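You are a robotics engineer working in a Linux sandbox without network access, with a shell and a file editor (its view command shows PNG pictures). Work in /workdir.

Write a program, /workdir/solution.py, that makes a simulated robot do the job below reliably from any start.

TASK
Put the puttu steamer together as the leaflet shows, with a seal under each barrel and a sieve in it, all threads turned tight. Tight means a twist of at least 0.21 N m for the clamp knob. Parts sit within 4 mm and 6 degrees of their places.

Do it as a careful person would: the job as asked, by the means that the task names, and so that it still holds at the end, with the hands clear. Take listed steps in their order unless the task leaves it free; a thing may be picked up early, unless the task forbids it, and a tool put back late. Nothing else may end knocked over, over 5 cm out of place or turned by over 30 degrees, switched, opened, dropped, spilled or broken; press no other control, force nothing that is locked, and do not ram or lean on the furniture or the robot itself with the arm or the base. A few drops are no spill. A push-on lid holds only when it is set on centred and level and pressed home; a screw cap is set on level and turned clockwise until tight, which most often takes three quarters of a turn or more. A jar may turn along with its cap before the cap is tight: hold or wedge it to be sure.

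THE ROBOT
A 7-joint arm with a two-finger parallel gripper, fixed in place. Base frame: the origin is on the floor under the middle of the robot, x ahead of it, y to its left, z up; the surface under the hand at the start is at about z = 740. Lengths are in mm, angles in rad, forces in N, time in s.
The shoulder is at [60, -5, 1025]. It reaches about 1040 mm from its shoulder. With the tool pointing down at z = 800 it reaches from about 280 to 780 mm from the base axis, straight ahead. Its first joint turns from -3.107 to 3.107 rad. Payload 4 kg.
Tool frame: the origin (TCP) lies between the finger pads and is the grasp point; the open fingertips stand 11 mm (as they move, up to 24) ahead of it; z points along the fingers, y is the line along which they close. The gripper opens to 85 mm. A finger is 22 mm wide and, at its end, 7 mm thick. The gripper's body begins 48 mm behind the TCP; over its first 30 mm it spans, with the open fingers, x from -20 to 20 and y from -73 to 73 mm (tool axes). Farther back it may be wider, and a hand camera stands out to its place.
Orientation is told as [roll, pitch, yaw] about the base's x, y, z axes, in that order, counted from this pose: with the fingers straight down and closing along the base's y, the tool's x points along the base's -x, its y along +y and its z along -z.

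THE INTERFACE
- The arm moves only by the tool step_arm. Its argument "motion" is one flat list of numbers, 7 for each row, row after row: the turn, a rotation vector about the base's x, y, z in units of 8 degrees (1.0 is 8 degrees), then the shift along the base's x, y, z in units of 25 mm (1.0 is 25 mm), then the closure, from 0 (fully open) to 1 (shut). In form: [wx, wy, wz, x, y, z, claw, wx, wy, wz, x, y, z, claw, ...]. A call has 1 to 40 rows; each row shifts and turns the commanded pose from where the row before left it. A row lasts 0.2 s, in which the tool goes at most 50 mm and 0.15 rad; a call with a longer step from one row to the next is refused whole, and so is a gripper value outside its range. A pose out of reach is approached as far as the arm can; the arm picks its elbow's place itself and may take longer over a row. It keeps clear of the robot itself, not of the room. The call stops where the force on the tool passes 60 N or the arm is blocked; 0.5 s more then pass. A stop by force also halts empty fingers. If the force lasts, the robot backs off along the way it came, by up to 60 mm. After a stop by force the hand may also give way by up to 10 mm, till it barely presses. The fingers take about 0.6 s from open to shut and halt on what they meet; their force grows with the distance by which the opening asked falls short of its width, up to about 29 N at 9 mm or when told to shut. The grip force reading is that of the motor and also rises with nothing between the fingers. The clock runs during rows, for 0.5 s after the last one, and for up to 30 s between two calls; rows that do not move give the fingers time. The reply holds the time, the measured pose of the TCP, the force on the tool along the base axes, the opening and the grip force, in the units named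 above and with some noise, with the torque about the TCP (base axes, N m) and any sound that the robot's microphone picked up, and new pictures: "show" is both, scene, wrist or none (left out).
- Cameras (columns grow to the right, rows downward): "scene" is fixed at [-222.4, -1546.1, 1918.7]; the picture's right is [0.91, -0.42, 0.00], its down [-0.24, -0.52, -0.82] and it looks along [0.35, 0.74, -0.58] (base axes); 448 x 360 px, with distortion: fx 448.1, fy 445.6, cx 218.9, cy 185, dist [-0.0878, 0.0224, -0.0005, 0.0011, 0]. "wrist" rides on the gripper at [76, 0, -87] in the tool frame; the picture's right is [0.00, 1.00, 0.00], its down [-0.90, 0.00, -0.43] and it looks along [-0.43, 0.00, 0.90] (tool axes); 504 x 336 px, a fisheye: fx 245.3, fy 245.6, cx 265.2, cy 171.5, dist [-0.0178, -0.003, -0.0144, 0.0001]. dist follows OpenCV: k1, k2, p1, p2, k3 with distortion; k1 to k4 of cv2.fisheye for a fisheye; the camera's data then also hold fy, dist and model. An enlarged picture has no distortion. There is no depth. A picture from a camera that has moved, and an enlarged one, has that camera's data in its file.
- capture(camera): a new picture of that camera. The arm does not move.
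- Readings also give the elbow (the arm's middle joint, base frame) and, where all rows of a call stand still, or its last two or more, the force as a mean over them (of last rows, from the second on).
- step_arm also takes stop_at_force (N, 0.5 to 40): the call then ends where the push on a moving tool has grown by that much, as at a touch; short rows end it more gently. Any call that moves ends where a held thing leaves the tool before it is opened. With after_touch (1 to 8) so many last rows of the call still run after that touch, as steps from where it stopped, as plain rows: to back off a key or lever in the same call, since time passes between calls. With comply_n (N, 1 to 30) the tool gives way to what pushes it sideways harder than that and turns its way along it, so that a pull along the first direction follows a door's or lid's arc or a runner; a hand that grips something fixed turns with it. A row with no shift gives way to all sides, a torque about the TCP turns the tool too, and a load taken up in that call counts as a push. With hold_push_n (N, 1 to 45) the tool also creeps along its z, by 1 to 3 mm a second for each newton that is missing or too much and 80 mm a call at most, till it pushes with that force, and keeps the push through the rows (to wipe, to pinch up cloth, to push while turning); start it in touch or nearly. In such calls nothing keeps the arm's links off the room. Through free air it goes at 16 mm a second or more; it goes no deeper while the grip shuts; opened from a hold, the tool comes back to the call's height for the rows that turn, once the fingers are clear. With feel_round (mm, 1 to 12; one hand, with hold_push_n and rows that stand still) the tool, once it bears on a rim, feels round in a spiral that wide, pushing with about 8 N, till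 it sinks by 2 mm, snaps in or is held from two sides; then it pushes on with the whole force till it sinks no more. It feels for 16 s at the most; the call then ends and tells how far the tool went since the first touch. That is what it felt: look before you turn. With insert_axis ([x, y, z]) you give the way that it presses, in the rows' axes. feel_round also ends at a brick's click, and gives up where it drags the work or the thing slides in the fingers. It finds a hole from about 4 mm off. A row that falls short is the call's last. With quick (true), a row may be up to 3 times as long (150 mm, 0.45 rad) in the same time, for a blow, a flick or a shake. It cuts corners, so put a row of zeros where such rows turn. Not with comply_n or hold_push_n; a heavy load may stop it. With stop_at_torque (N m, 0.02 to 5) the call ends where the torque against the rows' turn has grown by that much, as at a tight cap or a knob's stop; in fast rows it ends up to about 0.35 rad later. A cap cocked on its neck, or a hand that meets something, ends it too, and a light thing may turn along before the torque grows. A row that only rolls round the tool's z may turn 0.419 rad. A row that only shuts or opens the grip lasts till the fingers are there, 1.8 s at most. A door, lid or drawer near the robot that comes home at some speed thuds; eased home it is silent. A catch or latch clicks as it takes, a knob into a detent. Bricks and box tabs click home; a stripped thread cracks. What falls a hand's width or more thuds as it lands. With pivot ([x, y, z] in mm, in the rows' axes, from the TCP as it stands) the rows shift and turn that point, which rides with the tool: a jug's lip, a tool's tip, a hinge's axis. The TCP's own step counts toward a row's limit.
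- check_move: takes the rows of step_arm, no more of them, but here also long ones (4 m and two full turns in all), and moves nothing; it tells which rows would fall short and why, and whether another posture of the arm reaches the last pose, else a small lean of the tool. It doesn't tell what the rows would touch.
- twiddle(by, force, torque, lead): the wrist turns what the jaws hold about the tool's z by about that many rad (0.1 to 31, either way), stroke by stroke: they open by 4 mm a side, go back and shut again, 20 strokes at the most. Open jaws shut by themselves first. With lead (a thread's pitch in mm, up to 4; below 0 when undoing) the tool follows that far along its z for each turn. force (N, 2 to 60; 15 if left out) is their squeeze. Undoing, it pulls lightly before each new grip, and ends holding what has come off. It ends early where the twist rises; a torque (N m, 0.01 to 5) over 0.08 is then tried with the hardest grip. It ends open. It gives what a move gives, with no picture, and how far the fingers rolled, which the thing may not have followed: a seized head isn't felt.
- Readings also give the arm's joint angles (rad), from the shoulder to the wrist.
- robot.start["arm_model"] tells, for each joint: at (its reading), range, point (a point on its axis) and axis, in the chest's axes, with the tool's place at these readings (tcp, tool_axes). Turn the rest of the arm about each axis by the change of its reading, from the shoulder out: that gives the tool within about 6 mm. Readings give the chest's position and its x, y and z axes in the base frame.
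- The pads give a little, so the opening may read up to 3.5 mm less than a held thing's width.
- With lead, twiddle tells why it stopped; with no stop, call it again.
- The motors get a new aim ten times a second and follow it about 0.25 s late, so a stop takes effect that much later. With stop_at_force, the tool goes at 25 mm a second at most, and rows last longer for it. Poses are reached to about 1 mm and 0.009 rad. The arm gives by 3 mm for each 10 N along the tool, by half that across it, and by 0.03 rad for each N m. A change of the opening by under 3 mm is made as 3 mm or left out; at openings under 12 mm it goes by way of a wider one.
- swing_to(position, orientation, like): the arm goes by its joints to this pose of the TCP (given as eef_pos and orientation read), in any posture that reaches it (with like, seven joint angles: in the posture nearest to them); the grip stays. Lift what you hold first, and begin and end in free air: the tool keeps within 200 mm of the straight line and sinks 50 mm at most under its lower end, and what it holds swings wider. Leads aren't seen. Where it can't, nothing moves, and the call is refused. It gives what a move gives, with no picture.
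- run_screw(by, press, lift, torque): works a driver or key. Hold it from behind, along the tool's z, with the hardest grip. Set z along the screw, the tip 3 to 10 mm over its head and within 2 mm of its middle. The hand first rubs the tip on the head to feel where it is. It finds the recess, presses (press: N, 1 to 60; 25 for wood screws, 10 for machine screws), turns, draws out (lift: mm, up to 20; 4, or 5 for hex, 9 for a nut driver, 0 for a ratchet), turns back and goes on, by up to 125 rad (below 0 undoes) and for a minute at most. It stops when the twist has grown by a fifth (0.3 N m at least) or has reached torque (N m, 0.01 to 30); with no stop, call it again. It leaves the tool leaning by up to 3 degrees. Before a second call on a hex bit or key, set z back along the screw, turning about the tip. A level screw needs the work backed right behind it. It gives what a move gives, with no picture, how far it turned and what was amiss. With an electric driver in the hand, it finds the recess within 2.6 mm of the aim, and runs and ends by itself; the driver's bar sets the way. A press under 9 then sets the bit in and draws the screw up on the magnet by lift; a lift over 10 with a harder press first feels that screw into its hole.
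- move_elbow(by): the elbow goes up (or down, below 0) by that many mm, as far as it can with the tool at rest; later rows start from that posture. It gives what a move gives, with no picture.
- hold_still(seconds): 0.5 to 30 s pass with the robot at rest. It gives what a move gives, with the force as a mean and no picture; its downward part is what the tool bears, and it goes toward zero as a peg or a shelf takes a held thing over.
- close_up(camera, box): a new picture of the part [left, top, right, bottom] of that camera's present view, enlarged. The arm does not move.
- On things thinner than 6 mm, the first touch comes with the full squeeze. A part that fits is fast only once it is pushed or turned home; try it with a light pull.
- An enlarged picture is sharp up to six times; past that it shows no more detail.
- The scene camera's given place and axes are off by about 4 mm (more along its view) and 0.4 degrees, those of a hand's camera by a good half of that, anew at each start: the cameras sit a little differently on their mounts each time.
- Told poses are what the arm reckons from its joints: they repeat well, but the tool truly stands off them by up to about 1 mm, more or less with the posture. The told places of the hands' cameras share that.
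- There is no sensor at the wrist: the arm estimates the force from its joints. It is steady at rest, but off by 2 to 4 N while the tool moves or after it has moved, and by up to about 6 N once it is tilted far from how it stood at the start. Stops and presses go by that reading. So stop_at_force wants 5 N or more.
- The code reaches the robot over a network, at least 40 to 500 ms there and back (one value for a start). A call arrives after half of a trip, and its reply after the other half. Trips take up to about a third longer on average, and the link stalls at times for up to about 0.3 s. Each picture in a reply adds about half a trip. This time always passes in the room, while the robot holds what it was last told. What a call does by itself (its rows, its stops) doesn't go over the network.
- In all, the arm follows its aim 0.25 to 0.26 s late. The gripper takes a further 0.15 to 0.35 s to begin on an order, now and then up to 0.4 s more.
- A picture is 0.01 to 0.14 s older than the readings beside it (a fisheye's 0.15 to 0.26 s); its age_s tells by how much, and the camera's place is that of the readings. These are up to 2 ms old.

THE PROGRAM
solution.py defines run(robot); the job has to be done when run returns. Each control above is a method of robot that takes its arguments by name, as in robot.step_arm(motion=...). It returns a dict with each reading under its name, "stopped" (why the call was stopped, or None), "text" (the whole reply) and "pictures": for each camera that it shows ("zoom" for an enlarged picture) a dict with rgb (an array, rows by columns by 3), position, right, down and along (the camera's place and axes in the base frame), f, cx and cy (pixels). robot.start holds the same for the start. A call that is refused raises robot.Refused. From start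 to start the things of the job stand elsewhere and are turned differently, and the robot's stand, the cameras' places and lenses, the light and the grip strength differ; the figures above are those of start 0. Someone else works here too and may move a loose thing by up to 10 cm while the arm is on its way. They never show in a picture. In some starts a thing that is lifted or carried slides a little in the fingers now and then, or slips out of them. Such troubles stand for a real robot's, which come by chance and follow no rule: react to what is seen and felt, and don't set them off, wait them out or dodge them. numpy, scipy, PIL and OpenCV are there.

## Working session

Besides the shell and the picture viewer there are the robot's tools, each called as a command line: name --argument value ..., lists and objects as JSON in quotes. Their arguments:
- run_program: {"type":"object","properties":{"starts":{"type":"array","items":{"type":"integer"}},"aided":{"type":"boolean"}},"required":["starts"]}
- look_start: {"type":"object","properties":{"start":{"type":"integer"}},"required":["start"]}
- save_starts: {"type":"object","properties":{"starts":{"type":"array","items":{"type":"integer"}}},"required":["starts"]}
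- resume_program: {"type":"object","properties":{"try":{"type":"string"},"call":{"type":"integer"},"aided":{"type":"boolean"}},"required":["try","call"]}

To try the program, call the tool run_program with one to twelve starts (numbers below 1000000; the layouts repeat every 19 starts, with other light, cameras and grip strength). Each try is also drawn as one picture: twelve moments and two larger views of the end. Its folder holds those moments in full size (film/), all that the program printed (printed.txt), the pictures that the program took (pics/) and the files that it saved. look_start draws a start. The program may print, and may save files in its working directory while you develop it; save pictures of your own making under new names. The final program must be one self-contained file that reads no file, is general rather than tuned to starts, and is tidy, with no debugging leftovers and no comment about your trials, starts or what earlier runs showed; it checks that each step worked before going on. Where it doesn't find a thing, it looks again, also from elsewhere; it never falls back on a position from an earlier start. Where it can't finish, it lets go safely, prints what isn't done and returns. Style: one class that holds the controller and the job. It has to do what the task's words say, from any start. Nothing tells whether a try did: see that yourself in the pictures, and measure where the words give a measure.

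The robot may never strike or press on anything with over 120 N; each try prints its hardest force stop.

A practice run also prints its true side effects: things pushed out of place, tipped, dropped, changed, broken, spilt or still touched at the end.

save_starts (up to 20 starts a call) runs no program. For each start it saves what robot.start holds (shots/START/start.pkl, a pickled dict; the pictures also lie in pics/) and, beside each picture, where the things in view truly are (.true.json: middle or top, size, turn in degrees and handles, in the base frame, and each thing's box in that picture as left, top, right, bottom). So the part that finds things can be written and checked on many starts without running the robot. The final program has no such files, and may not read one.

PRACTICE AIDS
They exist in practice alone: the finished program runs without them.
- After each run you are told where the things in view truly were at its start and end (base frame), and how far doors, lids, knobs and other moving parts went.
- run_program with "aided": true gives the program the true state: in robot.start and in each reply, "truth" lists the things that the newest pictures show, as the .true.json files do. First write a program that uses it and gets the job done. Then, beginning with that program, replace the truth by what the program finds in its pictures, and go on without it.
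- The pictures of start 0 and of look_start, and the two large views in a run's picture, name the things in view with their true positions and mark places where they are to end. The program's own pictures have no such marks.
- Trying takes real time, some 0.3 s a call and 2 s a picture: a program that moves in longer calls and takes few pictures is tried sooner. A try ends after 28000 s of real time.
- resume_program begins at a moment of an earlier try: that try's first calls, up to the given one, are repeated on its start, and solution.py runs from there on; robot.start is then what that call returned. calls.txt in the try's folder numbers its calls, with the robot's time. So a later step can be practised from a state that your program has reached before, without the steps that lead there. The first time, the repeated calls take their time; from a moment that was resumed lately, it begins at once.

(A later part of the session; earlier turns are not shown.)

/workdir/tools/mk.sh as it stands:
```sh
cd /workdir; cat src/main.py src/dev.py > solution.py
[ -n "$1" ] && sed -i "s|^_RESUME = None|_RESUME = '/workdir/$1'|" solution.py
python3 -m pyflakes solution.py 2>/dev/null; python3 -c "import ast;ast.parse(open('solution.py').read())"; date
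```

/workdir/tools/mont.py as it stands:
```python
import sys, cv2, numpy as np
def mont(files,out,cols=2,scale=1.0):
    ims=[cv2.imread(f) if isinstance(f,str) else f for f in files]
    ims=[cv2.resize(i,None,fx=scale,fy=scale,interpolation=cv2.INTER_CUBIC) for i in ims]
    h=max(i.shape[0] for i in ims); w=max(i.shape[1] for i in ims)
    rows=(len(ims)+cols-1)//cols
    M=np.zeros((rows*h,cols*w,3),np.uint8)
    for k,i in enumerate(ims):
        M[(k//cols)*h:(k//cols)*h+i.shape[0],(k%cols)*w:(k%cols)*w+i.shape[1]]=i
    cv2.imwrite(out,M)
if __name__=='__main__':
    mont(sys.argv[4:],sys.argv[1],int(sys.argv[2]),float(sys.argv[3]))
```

```bash
cd /workdir; cat src/dev.py; cat tools/t_det.py
```

```text
# ======================= development harness =======================
import pickle as _pk, sys as _sys, os as _os, traceback as _tb, time as _time
np.set_printoptions(precision=2, suppress=True, linewidth=220)
_log = open('log.txt', 'w', buffering=1)
_os.makedirs('fits', exist_ok=True)
_N = {'nozzle seal':'seal','boiler gasket':'gasket','barrel sieve':'sieve','clamp knob':'knob','puttu barrel':'barrel','nozzle deck':'deck','vent weight':'weight','barrel lid':'lid'}
class _Spy:
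    def __init__(s, r): s._r = r; s.start = r.start; s.Refused = r.Refused; s.n = 0; s.truth = None; s.clock = 0
    def __getattr__(s, name):
        f = getattr(s._r, name)
        def g(**kw):
            s.n += 1
            r = f(**kw)
            if r.get('truth') is not None:
                s.truth = r['truth']; seen = s.__dict__.setdefault('seen', [])
                for t in s.truth:
                    c = np.array(t['centre'])
                    if not any(n == t['name'] and np.linalg.norm(c - o) < 8 for n, o in seen):
                        seen.append((t['name'], c))
                        if s.n > 20 and c[2] < 815 and not (s.job.load and _N.get(t['name']) == s.job.load.kind and np.linalg.norm(c - s.job.position) < 140): print('NEWPLACE', f'#{s.n}', t['name'], c, t['tilt'], file=_log)
            s.clock = r.get('clock', s.clock)
            if name == 'step_arm':
                ex = [l[:110] for l in r['text'].split('\n') if not l.startswith(('clock','eef','orien','ft_','torque','grip_','joint','elbow','chest')) and l.strip()]
                g_ = {k: v for k, v in kw.items() if k != 'motion'}
                print(f"  #{s.n} t{s.clock} rows{len(kw['motion'])//7} {g_ or ''} p{r['eef_pos']} F{r['ft_force']} T{r['torque'][2]} w{r['grip_width']} j7 {r['joint angles'][6]} e{r['elbow'][2]:.0f} {ex or ''}", file=_log)
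                j = s.__dict__.get('job')
                if j and j.load and s.truth and j.load.kind != 'deck':
                    j.read(r); lp = j.load_pose(); mid = lp[:3] + j.axes(lp)[:, 2] * PARTS[j.load.kind].height / 2
                    c = [t for t in s.truth if _N.get(t['name']) == j.load.kind]
                    if c:
                        t = min(c, key=lambda t: np.linalg.norm(t['centre'] - mid)); d = j.rotation.T @ (t['centre'] - mid)
                        if 2.5 < np.linalg.norm(d) < 45 or (np.linalg.norm(d) < 45 and t['tilt'] > 2): print('HELD', f'#{s.n}', j.load.kind, d, 'tilt', t['tilt'], file=_log)
            if name == 'move_elbow': print(f"ELBOW #{s.n} t{s.clock} {r['elbow']} {r['eef_pos']} {r['joint angles']} {r['stopped']}", file=_log)
            return r
        return g
_print = print
def print(*a, **k):
    _print(*a, **k)
    if 'file' not in k: _print('PRINT', *a, file=_log)
def _wrap(cls):
    cnt = [0]
    om = cls.measure
    def measure(s, kind, pose, spans, slack):
        t0 = _time.process_time()
        out = om(s, kind, pose, spans, slack); res, share, pic = out
        who = _sys._getframe(1).f_code.co_name; cnt[0] += 1
        tr = ''
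        if s.robot.truth and kind in ORDER:
            c = [np.array(t['centre']) for t in s.robot.truth if _N.get(t['name']) == kind]
            if c:
                c = min(c, key=lambda c: np.hypot(*(c[:2] - res[:2]))) - [0, 0, PARTS[kind].height / 2]
                if kind == 'deck': c = c - 13.6 * s.heading(res[5] + THIRDS)[np.argmin(np.linalg.norm(c - 13.6 * s.heading(res[5] + THIRDS) - res[:3], axis=1))]
                if np.hypot(*(c[:2] - res[:2])) < 30: tr = f'err {res[:3] - c}'
        name = f'{cnt[0]:03d}_{who}_{kind}'
        print(f"FIT {name} #{s.robot.n} share {share:.2f} at {res[:3]} d {res[:3] - pose[:3]} {(res[3:] - pose[3:]) * 57.3} {tr}", file=_log)
        o = s.outline(kind); im = pic['rgb'][:, :, ::-1].copy(); org = s.camera(pic)[0]; ax = s.axes(res)
        o = o[o[:, 6] * np.sum((o[:, 3:6] @ ax.T) * (org - res[:3] - o[:, :3] @ ax.T), 1) >= 0]
        for q in s.project(pic, o[:, :3] @ ax.T + res[:3]):
            if np.all(abs(q) < 2000): cv2.circle(im, tuple(np.round(q).astype(int).tolist()), 1, (0, 255, 255), -1)
        cv2.putText(im, f'{name} {share:.2f}', (4, 22), 0, .7, (0, 255, 0), 2)
        cv2.imwrite(f'fits/{name}.jpg', im)
        _pk.dump(dict(pic=pic, kind=kind, pose=np.array(pose), spans=spans, slack=slack, mount=s.mount.copy(), res=res, share=share, who=who, truth=s.robot.truth, hand=(s.position, s.rotation), width=s.reply['grip_width']), open(f'fits/{name}.pkl', 'wb'))
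        return out
    cls.measure = measure
    def after(name, say):
        o = getattr(cls, name)
        def f(s, *a, **k):
            r = o(s, *a, **k); print(name.upper(), f'#{s.robot.n} t{s.robot.clock}', say(s, r, a), file=_log); return r
        setattr(cls, name, f)
    after('detect', lambda s, r, a: (_pk.dump(a[0], open(f'survey{s.robot.n}.pkl', 'wb')), r, s.steamer, [(t.kind[:3], *t.pose[:2].round().astype(int).tolist(), round(float(t.score), 2)) for t in s.loose])[1:])
    after('calibrate', lambda s, r, a: s.mount)
    after('plan_grasp', lambda s, r, a: (a[0].kind, round(s.radius(a[0].pose)), s.to_polar(a[0].pose[:3], r[0])[3:5], r[1]))
    after('plan_placing', lambda s, r, a: s.to_polar(a[0][:3], r)[3:5])
    after('insert', lambda s, r, a: (s.load.kind, round(s.foot_height(), 1), s.load_pose()[:2] - r[:2]))
    def dump(s, r, a):
        d = {k: v for k, v in s.__dict__.items() if k != 'robot'}; _pk.dump(d, open(f'state{s.robot.n}.pkl', 'wb')); return a
    after('install', dump); after('tighten', dump)
_wrap(SteamerJob)
_RESUME = None
def _state(robot):
    import glob
    best = None
    for f in glob.glob(_RESUME):
        d = _pk.load(open(f, 'rb'))
        e = np.abs(np.array(d['reply']['joint angles']) - robot.start['joint angles']).sum() + np.abs(d['position'] - robot.start['eef_pos']).sum()
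        if best is None or e < best[0]: best = (e, f, d)
    print('resume', best[:2], file=_log)
    return best[2]
def run(robot):
    spy = _Spy(robot)
    if _RESUME:
        j = SteamerJob.__new__(SteamerJob); j.__dict__.update(_state(robot)); j.robot = spy
        j.survey0 = j.survey; first = [1]
        j.survey = lambda: None if first and first.pop() else j.survey0()
        j.calibrate = lambda: None; d0 = j.detect; f2 = [1]
        j.detect = lambda p: None if p is None else d0(p)
    else:
        j = SteamerJob(spy)
    spy.job = j
    try:
        j.run()
    except Exception:
        print(_tb.format_exc(), file=_log); print(_tb.format_exc()[-300:])
    t = robot.capture(camera='wrist').get('truth') or []
    print('END', [(x['name'].split()[-1], x['centre'], x['tilt']) for x in t], file=_log)
import sys,pickle,time,numpy as np,types
sys.path[:0]=['/workdir/src','/workdir/tools']
import main,det1,cv2
from mont import mont
ims=[]
for k in [0,1,2,3,6,9,10,11,12,15,17,18]:
    S=pickle.load(open(f'/workdir/runs/017_start{k}/survey.pkl','rb')); t0=time.time()
    j=main.SteamerJob(types.SimpleNamespace(start=pickle.load(open(f'/workdir/shots/{k}/start.pkl','rb'))))
    h=j.hue(np.array([p['rgb'] for p in S])); j.mat_hue=np.median(h[h<-.2])
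    m=j.detect(S); tr=det1.truth(k); s=f'{k} {time.time()-t0:.1f}s {m} B{j.boiler[[0,1,5]].round(2)} L{None if j.leaflet is None else j.leaflet[[0,1,5]].round(2)}'
    last=''
    for t in j.loose:
        d=min([np.hypot(*(t.pose[:2]-c)) for n,c in tr if n==t.kind]+[999])
        s+=(f' |{t.kind[:3]}' if t.kind!=last else '')+f' {t.score*100:.0f}'+(f'({d:.0f})' if d>6 and t.kind not in('knob','deck') else ''); last=t.kind
    print(s)
    p=S[8 if k in(2,3,6,12,15) else 9] if 0 else S[4 if k in(2,3,6,12,15) else 3]; im=p['rgb'][:,:,::-1].copy()
    L=j.leaflet; P=np.array([[0,-210,0],[0,210,0],[132,210,266],[132,-210,266]])@j.axes(L).T+L[:3]
    for a,b in zip(P,np.roll(P,1,0)):
        for q in j.project(p,np.linspace(a,b,20)): cv2.circle(im,tuple(q.round().astype(int)),1,(0,0,255),-1)
    for x,y,r,z in j.obstacles():
        for q in j.project(p,np.array([x,y,z])+r*j.heading(np.arange(0,6.28,.3))): cv2.circle(im,tuple(q.round().astype(int)),0,(0,255,255),-1)
    ims.append(im)
mont(ims,'/workdir/v/a.png',4,1)
```

```bash
cd /workdir; sed -i 's/j\.boiler/j.steamer/' tools/t_det.py; python3 tools/t_det.py; bash tools/mk.sh; nproc
```

```text
0 2.9s [] B[ 448.75 -118.75    3.17] L[703.77 -71.18   0.19] |dec 85 |gas 86 |sea 84 80 38 |bar 52 50 47 |lid 90 82 82 |sie 90 89 87 |kno 95 89 85 |wei 94
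1 2.8s [] B[ 551.25 -121.25    3.12] L[ 809.17 -236.41   -0.07] |dec 84 |gas 87 |sea 83 81 66 |bar 67 39 37 |lid 86 77 73 |sie 90 89 87 |kno 97 96 85 |wei 93
2 3.1s [] B[ 308.75 -401.25    2.33] L[ 451.29 -555.26   -0.88] |dec 80 |gas 73(7) |sea 65 63(7) 58(8) |bar 44 39(9) 39 |lid 76(7) 69(11) 68(7) |sie 84(9) 79(7) 74 |kno 93 92 82 |wei 73(8)
3 2.9s [] B[ 378.75 -401.25    2.37] L[ 457.78 -581.12   -0.58] |dec 80 |gas 84 |sea 70 67 49 |bar 57 53 44 |lid 81(6) 74(8) 69 |sie 86 85 82 |kno 96 96 94 |wei 93
6 2.7s [] B[ 306.25 -406.25    2.35] L[ 437.91 -623.46   -0.82] |dec 83 |gas 75 |sea 83 76 71 |bar 65 50 46 |lid 93 88 81 |sie 94 91 88 |kno 94 93 88 |wei 87
9 2.7s [] B[ 451.25 -123.75    3.14] L[ 684.38 -228.95    0.22] |dec 82 |gas 85 |sea 83 81 70 |bar 56 46 42 |lid 74 67 67 |sie 88 85 85 |kno 93 92 92 |wei 94
10 2.7s [] B[ 448.75 -121.25    3.17] L[705.73 -96.65  -0.09] |dec 80 |gas 91 |sea 74 69 51 |bar 71 59 53 |lid 89 76 75 |sie 90(7) 89(8) 87(9) |kno 94 89 88 |wei 70
11 2.7s [] B[451.25 -71.25   3.12] L[648.6   85.93  -0.22] |dec 84 |gas 79 |sea 85 80 80 |bar 63 60 48 |lid 95 89 88 |sie 92 90 88 |kno 92 90 89 |wei 92
12 2.6s [] B[ 376.25 -403.75    2.37] L[ 593.86 -535.62   -0.8 ] |dec 85 |gas 81 |sea 83 83 79 |bar 51 45 41 |lid 95 91 87 |sie 92 88 86 |kno 92 81 81 |wei 94
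15 2.4s [] B[ 411.25 -438.75    2.38] L[ 499.73 -693.28   -0.79] |dec 82 |gas 78 |sea 82 81 77 |bar 68 58 52 |lid 90 72 54 |sie 91 90 89 |kno 96 79 71 |wei 94
17 2.6s [] B[ 503.75 -171.25    3.13] L[ 729.65 -269.15   -0.05] |dec 84 |gas 81 |sea 85 84 76 |bar 62 58 30 |lid 78 72 69 |sie 87 83 81 |kno 93 93 89 |wei 91
18 2.8s [] B[ 451.25 -168.75    3.12] L[ 695.79 -263.33   -0.13] |dec 82 |gas 69 |sea 82 70 63 |bar 61 49 35 |lid 84 83 82 |sie 86 75 64 |kno 90 85 79 |wei 93
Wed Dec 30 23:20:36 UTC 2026
2
```

run_program --starts '[0,1,3,5,6,7,8,9,11,12,13,14]' --aided true

```text
start 0: the program ran to its end; ended at 1362 s after 693 calls; force stops 0; side effects: none; picture: runs/027_start0/film.png
truly, at the start (base frame, mm): boiler gasket middle [477.0, -374.0, 744.0], turned -85.0 degrees; nozzle deck middle [493.0, 147.0, 755.0], turned -92.0 degrees; vent weight middle [398.0, 292.0, 756.0], turned 91.0 degrees; nozzle seal middle [254.0, 10.0, 744.0], turned 114.0 degrees; puttu barrel middle [646.0, 410.0, 808.0], turned -137.0 degrees; barrel sieve middle [276.0, -597.0, 792.0], turned -146.0 degrees; barrel lid middle [406.0, -570.0, 756.0], turned 168.0 degrees; nozzle seal middle [503.0, 334.0, 744.0], turned 52.0 degrees; puttu barrel middle [354.0, 355.0, 808.0], turned 47.0 degrees; barrel sieve middle [664.0, -484.0, 792.0], turned -1.0 degrees; barrel lid middle [251.0, -240.0, 756.0], turned 65.0 degrees; nozzle seal middle [288.0, 151.0, 744.0], turned 31.0 degrees; puttu barrel middle [614.0, 314.0, 808.0], turned -88.0 degrees; barrel sieve middle [350.0, -718.0, 792.0], turned -7.0 degrees; barrel lid middle [578.0, -632.0, 756.0], turned -31.0 degrees; clamp knob middle [614.0, -100.0, 751.0], turned 140.0 degrees
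truly, at the end (base frame, mm): boiler gasket middle [448.0, -120.0, 819.0], turned -102.0 degrees; nozzle deck middle [455.0, -107.0, 839.0], turned 150.0 degrees; vent weight middle [448.0, -119.0, 852.0], turned 85.0 degrees; nozzle seal middle [419.0, -163.0, 849.0], turned 34.0 degrees; puttu barrel middle [646.0, 410.0, 808.0], turned -137.0 degrees; barrel sieve middle [276.0, -597.0, 792.0], turned -146.0 degrees; barrel lid middle [406.0, -570.0, 756.0], turned 168.0 degrees; nozzle seal middle [502.0, -118.0, 832.0], turned 1.0 degrees; puttu barrel middle [354.0, 355.0, 808.0], turned 47.0 degrees; barrel sieve middle [664.0, -484.0, 792.0], turned -1.0 degrees; barrel lid middle [251.0, -240.0, 756.0], turned 65.0 degrees; nozzle seal middle [464.0, -75.0, 846.0], turned -19.0 degrees; puttu barrel middle [614.0, 314.0, 808.0], turned -88.0 degrees; barrel sieve middle [350.0, -718.0, 792.0], turned -7.0 degrees; barrel lid middle [578.0, -632.0, 756.0], turned -31.0 degrees; clamp knob middle [505.0, -21.0, 840.0], turned 175.0 degrees
the seal does not sit right
the seal left the fingers; looking again
no seal is to be seen; looking again
no seal is to be seen; looking again
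no seal is to be seen; looking again
st recent call last):
  File "solution.py", line 1153, in run
    j.run()
    ~~~~~^^
  File "solution.py", line 1042, in run
    self.attempt(self.install, kind)
    ~~~~~~~~~~~~^^^^^^^^^^^^^^^^^^^^
  File "solution.py", line 1034, in attempt
    raise RuntimeError('gave up')
RuntimeError: gave up

start 1: the program ran to its end; ended at 1237 s after 714 calls; force stops 0; side effects: none; picture: runs/027_start1/film.png
truly, at the start (base frame, mm): boiler gasket middle [653.0, -386.0, 744.0], turned -94.0 degrees; nozzle deck middle [576.0, 155.0, 755.0], turned -90.0 degrees; vent weight middle [346.0, -12.0, 756.0], turned 92.0 degrees; nozzle seal middle [410.0, 64.0, 744.0], turned -76.0 degrees; puttu barrel middle [434.0, 352.0, 808.0], turned -34.0 degrees; barrel sieve middle [359.0, -559.0, 792.0], turned 108.0 degrees; barrel lid middle [484.0, -690.0, 756.0], turned -139.0 degrees; nozzle seal middle [394.0, 180.0, 744.0], turned -98.0 degrees; puttu barrel middle [821.0, 240.0, 808.0], turned -49.0 degrees; barrel sieve middle [545.0, -568.0, 792.0], turned 115.0 degrees; barrel lid middle [459.0, -493.0, 756.0], turned -69.0 degrees; nozzle seal middle [394.0, 261.0, 744.0], turned -96.0 degrees; puttu barrel middle [493.0, 439.0, 808.0], turned 6.0 degrees; barrel sieve middle [697.0, -573.0, 792.0], turned 155.0 degrees; barrel lid middle [349.0, -664.0, 756.0], turned 110.0 degrees; clamp knob middle [385.0, -294.0, 751.0], turned 73.0 degrees
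truly, at the end (base frame, mm): boiler gasket middle [553.0, -119.0, 819.0], turned -138.0 degrees; nozzle deck middle [561.0, -107.0, 839.0], turned 148.0 degrees; vent weight middle [553.0, -119.0, 852.0], turned 81.0 degrees; nozzle seal middle [525.0, -164.0, 832.0], turned -69.0 degrees; puttu barrel middle [524.0, -165.0, 904.0], turned -96.0 degrees; barrel lid middle [527.0, -70.0, 975.0], turned -89.0 degrees; nozzle seal middle [607.0, -122.0, 832.0], turned -141.0 degrees; puttu barrel middle [528.0, -71.0, 904.0], turned -75.0 degrees; barrel lid middle [524.0, -165.0, 975.0], turned -37.0 degrees; nozzle seal middle [529.0, -72.0, 832.0], turned -152.0 degrees; puttu barrel middle [607.0, -121.0, 904.0], turned -52.0 degrees; barrel lid middle [608.0, -121.0, 975.0], turned 164.0 degrees; clamp knob middle [439.0, -116.0, 840.0], turned 54.0 degrees; clamp knob middle [606.0, -221.0, 840.0], turned 133.0 degrees; clamp knob middle [614.0, -23.0, 840.0], turned 53.0 degrees; puttu boiler middle [541.0, -119.0, 792.0], turned -92.0 degrees
the lid does not sit right
the lid does not sit right

start 3: the program ran to its end; ended at 1242 s after 745 calls; force stops 0; side effects: none; picture: runs/027_start3/film.png
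truly, at the start (base frame, mm): boiler gasket middle [174.0, -608.0, 744.0], turned 133.0 degrees; nozzle deck middle [714.0, -258.0, 755.0], turned 137.0 degrees; vent weight middle [258.0, -298.0, 756.0], turned -141.0 degrees; nozzle seal middle [364.0, -149.0, 744.0], turned 74.0 degrees; puttu barrel middle [525.0, -72.0, 808.0], turned 174.0 degrees; barrel sieve middle [14.0, -691.0, 792.0], turned -32.0 degrees; barrel lid middle [103.0, -469.0, 756.0], turned -125.0 degrees; nozzle seal middle [595.0, 13.0, 744.0], turned 30.0 degrees; puttu barrel middle [815.0, -36.0, 808.0], turned -108.0 degrees; barrel sieve middle [141.0, -875.0, 792.0], turned 89.0 degrees; barrel lid middle [-159.0, -699.0, 756.0], turned 58.0 degrees; nozzle seal middle [469.0, -210.0, 744.0], turned 22.0 degrees; puttu barrel middle [686.0, 57.0, 808.0], turned 53.0 degrees; barrel sieve middle [324.0, -842.0, 792.0], turned 7.0 degrees; barrel lid middle [-75.0, -653.0, 756.0], turned 21.0 degrees; clamp knob middle [29.0, -563.0, 751.0], turned -138.0 degrees
truly, at the end (base frame, mm): boiler gasket middle [373.0, -404.0, 819.0], turned -161.0 degrees; nozzle deck middle [386.0, -400.0, 839.0], turned 104.0 degrees; vent weight middle [373.0, -404.0, 852.0], turned -144.0 degrees; nozzle seal middle [321.0, -417.0, 832.0], turned 69.0 degrees; puttu barrel middle [320.0, -415.0, 904.0], turned 125.0 degrees; barrel lid middle [321.0, -416.0, 975.0], turned -98.0 degrees; nozzle seal middle [387.0, -352.0, 832.0], turned -41.0 degrees; puttu barrel middle [387.0, -352.0, 904.0], turned -152.0 degrees; barrel lid middle [388.0, -353.0, 975.0], turned 118.0 degrees; nozzle seal middle [411.0, -442.0, 832.0], turned 0.0 degrees; puttu barrel middle [411.0, -442.0, 904.0],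 turned -5.0 degrees; barrel lid middle [410.0, -442.0, 975.0], turned 70.0 degrees; clamp knob middle [483.0, -376.0, 840.0], turned -87.0 degrees; clamp knob middle [341.0, -513.0, 840.0], turned 164.0 degrees; clamp knob middle [293.0, -322.0, 840.0], turned -5.0 degrees; puttu boiler middle [364.0, -395.0, 792.0], turned -136.0 degrees
the lid does not sit right
the lid does not sit right

start 5: the program ran to its end; ended at 1349 s after 769 calls; force stops 0; side effects: none; picture: runs/027_start5/film.png
truly, at the start (base frame, mm): boiler gasket middle [572.0, -390.0, 744.0], turned 92.0 degrees; nozzle deck middle [511.0, 189.0, 755.0], turned -95.0 degrees; vent weight middle [336.0, 71.0, 756.0], turned 37.0 degrees; nozzle seal middle [318.0, 360.0, 744.0], turned 23.0 degrees; puttu barrel middle [404.0, 389.0, 808.0], turned 169.0 degrees; barrel sieve middle [340.0, -675.0, 792.0], turned -147.0 degrees; barrel lid middle [373.0, -321.0, 756.0], turned -91.0 degrees; nozzle seal middle [317.0, 159.0, 744.0], turned 49.0 degrees; puttu barrel middle [686.0, 369.0, 808.0], turned 0.0 degrees; barrel sieve middle [431.0, -417.0, 792.0], turned -76.0 degrees; barrel lid middle [676.0, -574.0, 756.0], turned -52.0 degrees; nozzle seal middle [315.0, 256.0, 744.0], turned -94.0 degrees; puttu barrel middle [567.0, 409.0, 808.0], turned -158.0 degrees; barrel sieve middle [383.0, -586.0, 792.0], turned -100.0 degrees; barrel lid middle [344.0, -468.0, 756.0], turned -54.0 degrees; clamp knob middle [638.0, -142.0, 751.0], turned 108.0 degrees
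truly, at the end (base frame, mm): boiler gasket middle [497.0, -121.0, 819.0], turned 68.0 degrees; nozzle deck middle [506.0, -109.0, 839.0], turned 149.0 degrees; vent weight middle [499.0, -121.0, 852.0], turned 8.0 degrees; nozzle seal middle [473.0, -74.0, 832.0], turned -44.0 degrees; puttu barrel middle [471.0, -166.0, 904.0], turned 96.0 degrees; barrel sieve middle [340.0, -675.0, 792.0], turned -147.0 degrees; barrel lid middle [373.0, -321.0, 756.0], turned -91.0 degrees; nozzle seal middle [471.0, -166.0, 832.0], turned 38.0 degrees; puttu barrel middle [739.0, 441.0, 766.0], turned -36.0 degrees; barrel sieve middle [431.0, -417.0, 792.0], turned -76.0 degrees; barrel lid middle [676.0, -574.0, 756.0], turned -52.0 degrees; nozzle seal middle [553.0, -122.0, 832.0], turned -151.0 degrees; puttu barrel middle [552.0, -120.0, 904.0], turned 149.0 degrees; barrel sieve middle [383.0, -586.0, 792.0], turned -100.0 degrees; barrel lid middle [344.0, -468.0, 756.0], turned -54.0 degrees; clamp knob middle [556.0, -23.0, 840.0], turned 152.0 degrees
the deck did not go in: foot at 108.6
the deck did not go in: foot at 108.7
the deck did not go in: foot at 108.6
the deck does not go into its place; looking again
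the barrel left the fingers; looking again
the barrel left the fingers; looking again
no barrel is to be seen; looking again
no barrel is to be seen; looking again
st recent call last):
  File "solution.py", line 1153, in run
    j.run()
    ~~~~~^^
  File "solution.py", line 1042, in run
    self.attempt(self.install, kind)
    ~~~~~~~~~~~~^^^^^^^^^^^^^^^^^^^^
  File "solution.py", line 1034, in attempt
    raise RuntimeError('gave up')
RuntimeError: gave up

start 6: the program ran to its end; ended at 1090 s after 650 calls; force stops 0; side effects: none; picture: runs/027_start6/film.png
truly, at the start (base frame, mm): boiler gasket middle [75.0, -812.0, 744.0], turned -150.0 degrees; nozzle deck middle [514.0, -225.0, 755.0], turned -135.0 degrees; vent weight middle [385.0, -5.0, 756.0], turned -88.0 degrees; nozzle seal middle [593.0, -9.0, 744.0], turned 130.0 degrees; puttu barrel middle [691.0, 50.0, 808.0], turned 152.0 degrees; barrel sieve middle [-129.0, -622.0, 792.0], turned 166.0 degrees; barrel lid middle [73.0, -461.0, 756.0], turned 175.0 degrees; nozzle seal middle [388.0, -115.0, 744.0], turned -156.0 degrees; puttu barrel middle [634.0, -115.0, 808.0], turned -8.0 degrees; barrel sieve middle [-43.0, -479.0, 792.0], turned 111.0 degrees; barrel lid middle [-206.0, -693.0, 756.0], turned 22.0 degrees; nozzle seal middle [452.0, -31.0, 744.0], turned -121.0 degrees; puttu barrel middle [755.0, -62.0, 808.0], turned 82.0 degrees; barrel sieve middle [283.0, -667.0, 792.0], turned -6.0 degrees; barrel lid middle [-85.0, -710.0, 756.0], turned -77.0 degrees; clamp knob middle [135.0, -520.0, 751.0], turned 110.0 degrees
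truly, at the end (base frame, mm): nozzle deck middle [298.0, -425.0, 839.0], turned 88.0 degrees; vent weight middle [284.0, -424.0, 852.0], turned -149.0 degrees; nozzle seal middle [313.0, -379.0, 832.0], turned 130.0 degrees; puttu barrel middle [691.0, 50.0, 808.0], turned 152.0 degrees; barrel sieve middle [-129.0, -622.0, 792.0], turned 166.0 degrees; barrel lid middle [73.0, -461.0, 756.0], turned 175.0 degrees; nozzle seal middle [230.0, -422.0, 832.0], turned -165.0 degrees; puttu barrel middle [229.0, -422.0, 904.0], turned -64.0 degrees; barrel sieve middle [-43.0, -479.0, 792.0], turned 111.0 degrees; barrel lid middle [-206.0, -693.0, 756.0], turned 22.0 degrees; nozzle seal middle [310.0, -471.0, 832.0], turned -180.0 degrees; puttu barrel middle [310.0, -471.0, 904.0], turned 25.0 degrees; barrel sieve middle [283.0, -667.0, 792.0], turned -6.0 degrees; barrel lid middle [-85.0, -710.0, 756.0], turned -77.0 degrees; clamp knob middle [224.0, -521.0, 840.0], turned 104.0 degrees; clamp knob middle [398.0, -427.0, 840.0], turned 0.0 degrees
the gasket is not where it was; looking again
the seal left the fingers; looking again
the barrel is not where it was; looking again
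t(self.install, kind)
    ~~~~~~~~~~~~^^^^^^^^^^^^^^^^^^^^
  File "solution.py", line 1033, in attempt
    self.locate_deck()
    ~~~~~~~~~~~~~~~~^^
  File "solution.py", line 704, in locate_deck
    raise RuntimeError('the steamer is not where it was')
RuntimeError: the steamer is not where it was

start 7: the program ran to its end; ended at 1322 s after 710 calls; force stops 0; side effects: none; picture: runs/027_start7/film.png
truly, at the start (base frame, mm): boiler gasket middle [457.0, -452.0, 744.0], turned 1.0 degrees; nozzle deck middle [461.0, 130.0, 755.0], turned -82.0 degrees; vent weight middle [272.0, -102.0, 756.0], turned 147.0 degrees; nozzle seal middle [263.0, 286.0, 744.0], turned -155.0 degrees; puttu barrel middle [273.0, 201.0, 808.0], turned -131.0 degrees; barrel sieve middle [483.0, -761.0, 792.0], turned 140.0 degrees; barrel lid middle [489.0, -613.0, 756.0], turned 44.0 degrees; nozzle seal middle [274.0, 44.0, 744.0], turned -105.0 degrees; puttu barrel middle [727.0, 159.0, 808.0], turned 115.0 degrees; barrel sieve middle [310.0, -638.0, 792.0], turned -172.0 degrees; barrel lid middle [343.0, -759.0, 756.0], turned -154.0 degrees; nozzle seal middle [437.0, 403.0, 744.0], turned -41.0 degrees; puttu barrel middle [588.0, 336.0, 808.0], turned -24.0 degrees; barrel sieve middle [739.0, -431.0, 792.0], turned 103.0 degrees; barrel lid middle [269.0, -488.0, 756.0], turned -61.0 degrees; clamp knob middle [253.0, -305.0, 751.0], turned 69.0 degrees
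truly, at the end (base frame, mm): boiler gasket middle [443.0, -177.0, 819.0], turned -12.0 degrees; nozzle deck middle [452.0, -165.0, 839.0], turned 147.0 degrees; vent weight middle [445.0, -177.0, 852.0], turned -156.0 degrees; nozzle seal middle [498.0, -180.0, 832.0], turned 124.0 degrees; puttu barrel middle [415.0, -221.0, 904.0], turned 155.0 degrees; barrel lid middle [498.0, -178.0, 975.0], turned 79.0 degrees; nozzle seal middle [416.0, -221.0, 832.0], turned 166.0 degrees; puttu barrel middle [419.0, -127.0, 904.0], turned 84.0 degrees; barrel lid middle [420.0, -127.0, 975.0], turned -102.0 degrees; nozzle seal middle [420.0, -128.0, 832.0], turned -104.0 degrees; puttu barrel middle [498.0, -179.0, 904.0], turned -77.0 degrees; barrel lid middle [417.0, -221.0, 975.0], turned -24.0 degrees; clamp knob middle [496.0, -278.0, 840.0], turned 63.0 degrees; clamp knob middle [330.0, -172.0, 840.0], turned -131.0 degrees; clamp knob middle [505.0, -81.0, 840.0], turned 70.0 degrees; puttu boiler middle [432.0, -176.0, 792.0], turned -93.0 degrees
the seal does not sit right
the barrel does not sit right
the lid did not go in: foot at 230.3

start 8: the program ran to its end; ended at 562 s after 276 calls; force stops 0; side effects: none; picture: runs/027_start8/film.png
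truly, at the start (base frame, mm): boiler gasket middle [508.0, -284.0, 744.0], turned -86.0 degrees; nozzle deck middle [493.0, 245.0, 755.0], turned -90.0 degrees; vent weight middle [241.0, 186.0, 756.0], turned -46.0 degrees; nozzle seal middle [268.0, 112.0, 744.0], turned 106.0 degrees; puttu barrel middle [331.0, 383.0, 808.0], turned -85.0 degrees; barrel sieve middle [602.0, -524.0, 792.0], turned -108.0 degrees; barrel lid middle [380.0, -463.0, 756.0], turned 41.0 degrees; nozzle seal middle [306.0, 204.0, 744.0], turned -79.0 degrees; puttu barrel middle [519.0, 540.0, 808.0], turned -133.0 degrees; barrel sieve middle [525.0, -442.0, 792.0], turned 37.0 degrees; barrel lid middle [279.0, -544.0, 756.0], turned -173.0 degrees; nozzle seal middle [336.0, 520.0, 744.0], turned -166.0 degrees; puttu barrel middle [524.0, 423.0, 808.0], turned 9.0 degrees; barrel sieve middle [762.0, -405.0, 792.0], turned 45.0 degrees; barrel lid middle [488.0, -571.0, 756.0], turned 6.0 degrees; clamp knob middle [265.0, -154.0, 751.0], turned -78.0 degrees
truly, at the end (base frame, mm): boiler gasket middle [450.0, -20.0, 819.0], turned -10.0 degrees; nozzle deck middle [437.0, -21.0, 839.0], turned -90.0 degrees; vent weight middle [241.0, 186.0, 756.0], turned -46.0 degrees; nozzle seal middle [268.0, 112.0, 744.0], turned 106.0 degrees; puttu barrel middle [331.0, 383.0, 808.0], turned -85.0 degrees; barrel sieve middle [602.0, -524.0, 792.0], turned -108.0 degrees; barrel lid middle [380.0, -463.0, 756.0], turned 41.0 degrees; nozzle seal middle [306.0, 204.0, 744.0], turned -79.0 degrees; puttu barrel middle [519.0, 540.0, 808.0], turned -133.0 degrees; barrel sieve middle [525.0, -442.0, 792.0], turned 37.0 degrees; barrel lid middle [279.0, -544.0, 756.0], turned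 -173.0 degrees; nozzle seal middle [336.0, 520.0, 744.0], turned -166.0 degrees; puttu barrel middle [524.0, 423.0, 808.0], turned 9.0 degrees; barrel sieve middle [762.0, -405.0, 792.0], turned 45.0 degrees; barrel lid middle [488.0, -571.0, 756.0], turned 6.0 degrees; clamp knob middle [336.0, -21.0, 840.0], turned -175.0 degrees
no knob is to be seen; looking again
no knob is to be seen; looking again
no knob is to be seen; looking again
st recent call last):
  File "solution.py", line 1153, in run
    j.run()
    ~~~~~^^
  File "solution.py", line 1042, in run
    self.attempt(self.install, kind)
    ~~~~~~~~~~~~^^^^^^^^^^^^^^^^^^^^
  File "solution.py", line 1034, in attempt
    raise RuntimeError('gave up')
RuntimeError: gave up

start 9: the program ran to its end; ended at 1617 s after 824 calls; force stops 0; side effects: none; picture: runs/027_start9/film.png
truly, at the start (base frame, mm): boiler gasket middle [456.0, -381.0, 744.0], turned 5.0 degrees; nozzle deck middle [476.0, 155.0, 755.0], turned -90.0 degrees; vent weight middle [267.0, -236.0, 756.0], turned -1.0 degrees; nozzle seal middle [267.0, 79.0, 744.0], turned 177.0 degrees; puttu barrel middle [610.0, 347.0, 808.0], turned 88.0 degrees; barrel sieve middle [497.0, -582.0, 792.0], turned 28.0 degrees; barrel lid middle [241.0, -402.0, 756.0], turned 6.0 degrees; nozzle seal middle [403.0, 448.0, 744.0], turned 94.0 degrees; puttu barrel middle [669.0, 193.0, 808.0], turned -150.0 degrees; barrel sieve middle [582.0, -646.0, 792.0], turned -87.0 degrees; barrel lid middle [283.0, -562.0, 756.0], turned 18.0 degrees; nozzle seal middle [375.0, 348.0, 744.0], turned 108.0 degrees; puttu barrel middle [657.0, 98.0, 808.0], turned 104.0 degrees; barrel sieve middle [378.0, -545.0, 792.0],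 turned -1.0 degrees; barrel lid middle [266.0, -709.0, 756.0], turned -159.0 degrees; clamp knob middle [284.0, -171.0, 751.0], turned -157.0 degrees
truly, at the end (base frame, mm): nozzle deck middle [455.0, -113.0, 839.0], turned 148.0 degrees; vent weight middle [448.0, -124.0, 852.0], turned 29.0 degrees; nozzle seal middle [420.0, -171.0, 832.0], turned 85.0 degrees; puttu barrel middle [422.0, -76.0, 904.0], turned 44.0 degrees; barrel sieve middle [500.0, -126.0, 911.0], turned 61.0 degrees; barrel lid middle [241.0, -402.0, 756.0], turned 6.0 degrees; nozzle seal middle [423.0, -76.0, 832.0], turned 29.0 degrees; puttu barrel middle [501.0, -126.0, 904.0], turned 178.0 degrees; barrel sieve middle [423.0, -569.0, 754.0], turned -81.0 degrees; barrel lid middle [283.0, -562.0, 756.0], turned 18.0 degrees; nozzle seal middle [502.0, -126.0, 832.0], turned 44.0 degrees; puttu barrel middle [419.0, -170.0, 904.0], turned 68.0 degrees; barrel sieve middle [418.0, -169.0, 911.0], turned 31.0 degrees; barrel lid middle [266.0, -709.0, 756.0], turned -159.0 degrees; clamp knob middle [502.0, -226.0, 840.0], turned -60.0 degrees; clamp knob middle [335.0, -121.0, 840.0], turned 157.0 degrees
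the deck did not go in: foot at 109.4
the deck did not go in: foot at 109.5
the deck did not go in: foot at 109.2
the deck does not go into its place; looking again
the deck did not go in: foot at 106.7
the deck did not go in: foot at 106.6
the deck did not go in: foot at 107.0
the deck does not go into its place; looking again
the seal does not sit right
the sieve left the fingers; looking again
no sieve is to be seen; looking again
no sieve is to be seen; looking again
st recent call last):
  File "solution.py", line 1153, in run
    j.run()
    ~~~~~^^
  File "solution.py", line 1042, in run
    self.attempt(self.install, kind)
    ~~~~~~~~~~~~^^^^^^^^^^^^^^^^^^^^
  File "solution.py", line 1034, in attempt
    raise RuntimeError('gave up')
RuntimeError: gave up

start 11: the program ran to its end; ended at 1325 s after 705 calls; force stops 0; side effects: none; picture: runs/027_start11/film.png
truly, at the start (base frame, mm): boiler gasket middle [683.0, -392.0, 744.0], turned 74.0 degrees; nozzle deck middle [476.0, 205.0, 755.0], turned -90.0 degrees; vent weight middle [325.0, -282.0, 756.0], turned 29.0 degrees; nozzle seal middle [304.0, 146.0, 744.0], turned 148.0 degrees; puttu barrel middle [389.0, 486.0, 808.0], turned -103.0 degrees; barrel sieve middle [294.0, -552.0, 792.0], turned 178.0 degrees; barrel lid middle [245.0, -365.0, 756.0], turned 62.0 degrees; nozzle seal middle [361.0, 386.0, 744.0], turned 34.0 degrees; puttu barrel middle [686.0, 380.0, 808.0], turned 109.0 degrees; barrel sieve middle [409.0, -459.0, 792.0], turned -42.0 degrees; barrel lid middle [475.0, -601.0, 756.0], turned 70.0 degrees; nozzle seal middle [292.0, 267.0, 744.0], turned 149.0 degrees; puttu barrel middle [480.0, 382.0, 808.0], turned 3.0 degrees; barrel sieve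 middle [486.0, -494.0, 792.0], turned 12.0 degrees; barrel lid middle [412.0, -333.0, 756.0], turned 93.0 degrees; clamp knob middle [325.0, -334.0, 751.0], turned 125.0 degrees
truly, at the end (base frame, mm): boiler gasket middle [450.0, -69.0, 819.0], turned 16.0 degrees; nozzle deck middle [437.0, -69.0, 839.0], turned -92.0 degrees; vent weight middle [451.0, -70.0, 852.0], turned 66.0 degrees; puttu barrel middle [504.0, -70.0, 904.0], turned -168.0 degrees; barrel lid middle [421.0, -116.0, 975.0], turned 108.0 degrees; nozzle seal middle [425.0, -22.0, 832.0], turned -69.0 degrees; puttu barrel middle [424.0, -21.0, 904.0], turned 74.0 degrees; barrel lid middle [424.0, -21.0, 975.0], turned 121.0 degrees; nozzle seal middle [504.0, -70.0, 832.0], turned 91.0 degrees; puttu barrel middle [422.0, -116.0, 904.0], turned -56.0 degrees; barrel lid middle [504.0, -71.0, 975.0], turned 127.0 degrees; clamp knob middle [504.0, -169.0, 840.0], turned 121.0 degrees; clamp knob middle [336.0, -66.0, 840.0], turned 57.0 degrees; clamp knob middle [509.0, 29.0, 840.0], turned 104.0 degrees; puttu boiler middle [438.0, -68.0, 792.0], turned -92.0 degrees

start 12: the program ran to its end; ended at 1252 s after 729 calls; force stops 0; side effects: none; picture: runs/027_start12/film.png
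truly, at the start (base frame, mm): boiler gasket middle [181.0, -604.0, 744.0], turned -145.0 degrees; nozzle deck middle [642.0, -230.0, 755.0], turned -135.0 degrees; vent weight middle [453.0, -165.0, 756.0], turned 15.0 degrees; nozzle seal middle [511.0, -123.0, 744.0], turned -65.0 degrees; puttu barrel middle [623.0, 76.0, 808.0], turned -127.0 degrees; barrel sieve middle [75.0, -849.0, 792.0], turned -128.0 degrees; barrel lid middle [53.0, -495.0, 756.0], turned -165.0 degrees; nozzle seal middle [392.0, -101.0, 744.0], turned 47.0 degrees; puttu barrel middle [726.0, 49.0, 808.0], turned -155.0 degrees; barrel sieve middle [170.0, -840.0, 792.0], turned 16.0 degrees; barrel lid middle [-62.0, -551.0, 756.0], turned -79.0 degrees; nozzle seal middle [576.0, -37.0, 744.0], turned 96.0 degrees; puttu barrel middle [877.0, -174.0, 808.0], turned -108.0 degrees; barrel sieve middle [-27.0, -631.0, 792.0], turned -36.0 degrees; barrel lid middle [7.0, -726.0, 756.0], turned -67.0 degrees; clamp knob middle [110.0, -382.0, 751.0], turned 111.0 degrees
truly, at the end (base frame, mm): boiler gasket middle [375.0, -405.0, 819.0], turned -76.0 degrees; nozzle deck middle [365.0, -395.0, 839.0], turned -137.0 degrees; vent weight middle [375.0, -405.0, 852.0], turned -8.0 degrees; nozzle seal middle [412.0, -444.0, 832.0], turned -102.0 degrees; puttu barrel middle [321.0, -417.0, 904.0], turned 168.0 degrees; barrel lid middle [321.0, -416.0, 975.0], turned -132.0 degrees; nozzle seal middle [323.0, -417.0, 832.0], turned 43.0 degrees; puttu barrel middle [411.0, -443.0, 904.0], turned 149.0 degrees; barrel lid middle [411.0, -444.0, 975.0], turned -28.0 degrees; nozzle seal middle [390.0, -354.0, 832.0], turned 28.0 degrees; puttu barrel middle [390.0, -354.0, 904.0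], turned -144.0 degrees; barrel lid middle [390.0, -355.0, 975.0], turned -20.0 degrees; clamp knob middle [342.0, -514.0, 840.0], turned 77.0 degrees; clamp knob middle [297.0, -322.0, 840.0], turned -60.0 degrees; clamp knob middle [486.0, -378.0, 840.0], turned -61.0 degrees; puttu boiler middle [367.0, -396.0, 792.0], turned -137.0 degrees
the fingers missed the weight; looking again

start 13: the program ran to its end; ended at 1466 s after 821 calls; force stops 0; side effects: none; picture: runs/027_start13/film.png
truly, at the start (base frame, mm): boiler gasket middle [488.0, -376.0, 744.0], turned -89.0 degrees; nozzle deck middle [423.0, 154.0, 755.0], turned -86.0 degrees; vent weight middle [269.0, -143.0, 756.0], turned -37.0 degrees; nozzle seal middle [244.0, 6.0, 744.0], turned 72.0 degrees; puttu barrel middle [377.0, 325.0, 808.0], turned -91.0 degrees; barrel sieve middle [513.0, -538.0, 792.0], turned 89.0 degrees; barrel lid middle [380.0, -537.0, 756.0], turned 146.0 degrees; nozzle seal middle [249.0, 227.0, 744.0], turned -93.0 degrees; puttu barrel middle [529.0, 408.0, 808.0], turned -23.0 degrees; barrel sieve middle [305.0, -414.0, 792.0], turned 9.0 degrees; barrel lid middle [440.0, -677.0, 756.0], turned 54.0 degrees; nozzle seal middle [289.0, 383.0, 744.0], turned 136.0 degrees; puttu barrel middle [414.0, 404.0, 808.0], turned -13.0 degrees; barrel sieve middle [657.0, -421.0, 792.0], turned 26.0 degrees; barrel lid middle [308.0, -689.0, 756.0], turned -48.0 degrees; clamp knob middle [270.0, -480.0, 751.0], turned 32.0 degrees
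truly, at the end (base frame, mm): boiler gasket middle [449.0, -125.0, 819.0], turned -104.0 degrees; nozzle deck middle [457.0, -113.0, 839.0], turned 152.0 degrees; vent weight middle [451.0, -124.0, 852.0], turned -23.0 degrees; nozzle seal middle [425.0, -172.0, 832.0], turned 153.0 degrees; puttu barrel middle [424.0, -172.0, 904.0], turned -160.0 degrees; barrel sieve middle [424.0, -172.0, 911.0], turned 120.0 degrees; barrel lid middle [380.0, -537.0, 756.0], turned 146.0 degrees; nozzle seal middle [504.0, -123.0, 832.0], turned -159.0 degrees; puttu barrel middle [421.0, -78.0, 904.0], turned -75.0 degrees; barrel sieve middle [412.0, -436.0, 754.0], turned 99.0 degrees; barrel lid middle [440.0, -677.0, 756.0], turned 54.0 degrees; nozzle seal middle [422.0, -78.0, 832.0], turned 63.0 degrees; puttu barrel middle [503.0, -123.0, 904.0], turned -77.0 degrees; barrel sieve middle [504.0, -123.0, 911.0], turned 41.0 degrees; barrel lid middle [308.0, -689.0, 756.0], turned -48.0 degrees; clamp knob middle [504.0, -25.0, 840.0], turned 139.0 degrees
the deck is not where it was; looking again
the seal does not sit right
the barrel did not go in: foot at 111.0
the barrel does not sit right
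the sieve left the fingers; looking again
no sieve is to be seen; looking again
no sieve is to be seen; looking again
no sieve is to be seen; looking again
t(self.install, kind)
    ~~~~~~~~~~~~^^^^^^^^^^^^^^^^^^^^
  File "solution.py", line 1033, in attempt
    self.locate_deck()
    ~~~~~~~~~~~~~~~~^^
  File "solution.py", line 704, in locate_deck
    raise RuntimeError('the steamer is not where it was')
RuntimeError: the steamer is not where it was

start 14: the program ran to its end; ended at 22 s after 14 calls; force stops 0; side effects: none; picture: runs/027_start14/film.png
truly, at the start (base frame, mm): boiler gasket middle [601.0, -406.0, 744.0], turned -95.0 degrees; nozzle deck middle [584.0, 158.0, 755.0], turned -95.0 degrees; vent weight middle [634.0, -62.0, 756.0], turned 136.0 degrees; nozzle seal middle [310.0, -140.0, 744.0], turned -165.0 degrees; puttu barrel middle [632.0, 367.0, 808.0], turned -43.0 degrees; barrel sieve middle [753.0, -522.0, 792.0], turned 82.0 degrees; barrel lid middle [414.0, -488.0, 756.0], turned -137.0 degrees; nozzle seal middle [323.0, 89.0, 744.0], turned 179.0 degrees; puttu barrel middle [325.0, 436.0, 808.0], turned -179.0 degrees; barrel sieve middle [354.0, -314.0, 792.0], turned -172.0 degrees; barrel lid middle [502.0, -641.0, 756.0], turned 13.0 degrees; nozzle seal middle [283.0, 350.0, 744.0], turned -169.0 degrees; puttu barrel middle [373.0, 282.0, 808.0], turned 37.0 degrees; barrel sieve middle [645.0, -560.0, 792.0], turned -154.0 degrees; barrel lid middle [302.0, -610.0, 756.0], turned 151.0 degrees; clamp knob middle [318.0, -252.0, 751.0], turned 56.0 degrees
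truly, at the end (base frame, mm): boiler gasket middle [601.0, -406.0, 744.0], turned -95.0 degrees; nozzle deck middle [584.0, 158.0, 755.0], turned -95.0 degrees; vent weight middle [634.0, -62.0, 756.0], turned 136.0 degrees; nozzle seal middle [310.0, -140.0, 744.0], turned -165.0 degrees; puttu barrel middle [632.0, 367.0, 808.0], turned -43.0 degrees; barrel sieve middle [753.0, -522.0, 792.0], turned 82.0 degrees; barrel lid middle [414.0, -488.0, 756.0], turned -137.0 degrees; nozzle seal middle [323.0, 89.0, 744.0], turned 179.0 degrees; puttu barrel middle [325.0, 436.0, 808.0], turned -179.0 degrees; barrel sieve middle [354.0, -314.0, 792.0], turned -172.0 degrees; barrel lid middle [502.0, -641.0, 756.0], turned 13.0 degrees; nozzle seal middle [283.0, 350.0, 744.0], turned -169.0 degrees; puttu barrel middle [373.0, 282.0, 808.0], turned 37.0 degrees; barrel sieve middle [645.0, -560.0, 792.0], turned -154.0 degrees; barrel lid middle [302.0, -610.0, 756.0], turned 151.0 degrees; clamp knob middle [318.0, -252.0, 751.0], turned 56.0 degrees
n overview
    self.follow(self.subdivide([start, raised, goal], 48, 0.145) + [goal] * 2)
    ~~~~~~~~~~~^^^^^^^^^^^^^^^^^^^^^^^^^^^^^^^^^^^^^^^^^^^^^^^^^^^^^^^^^^^^^^^
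  File "solution.py", line 282, in follow
    raise RuntimeError(stopped or 'the arm fell short')
RuntimeError: the arm fell short
```

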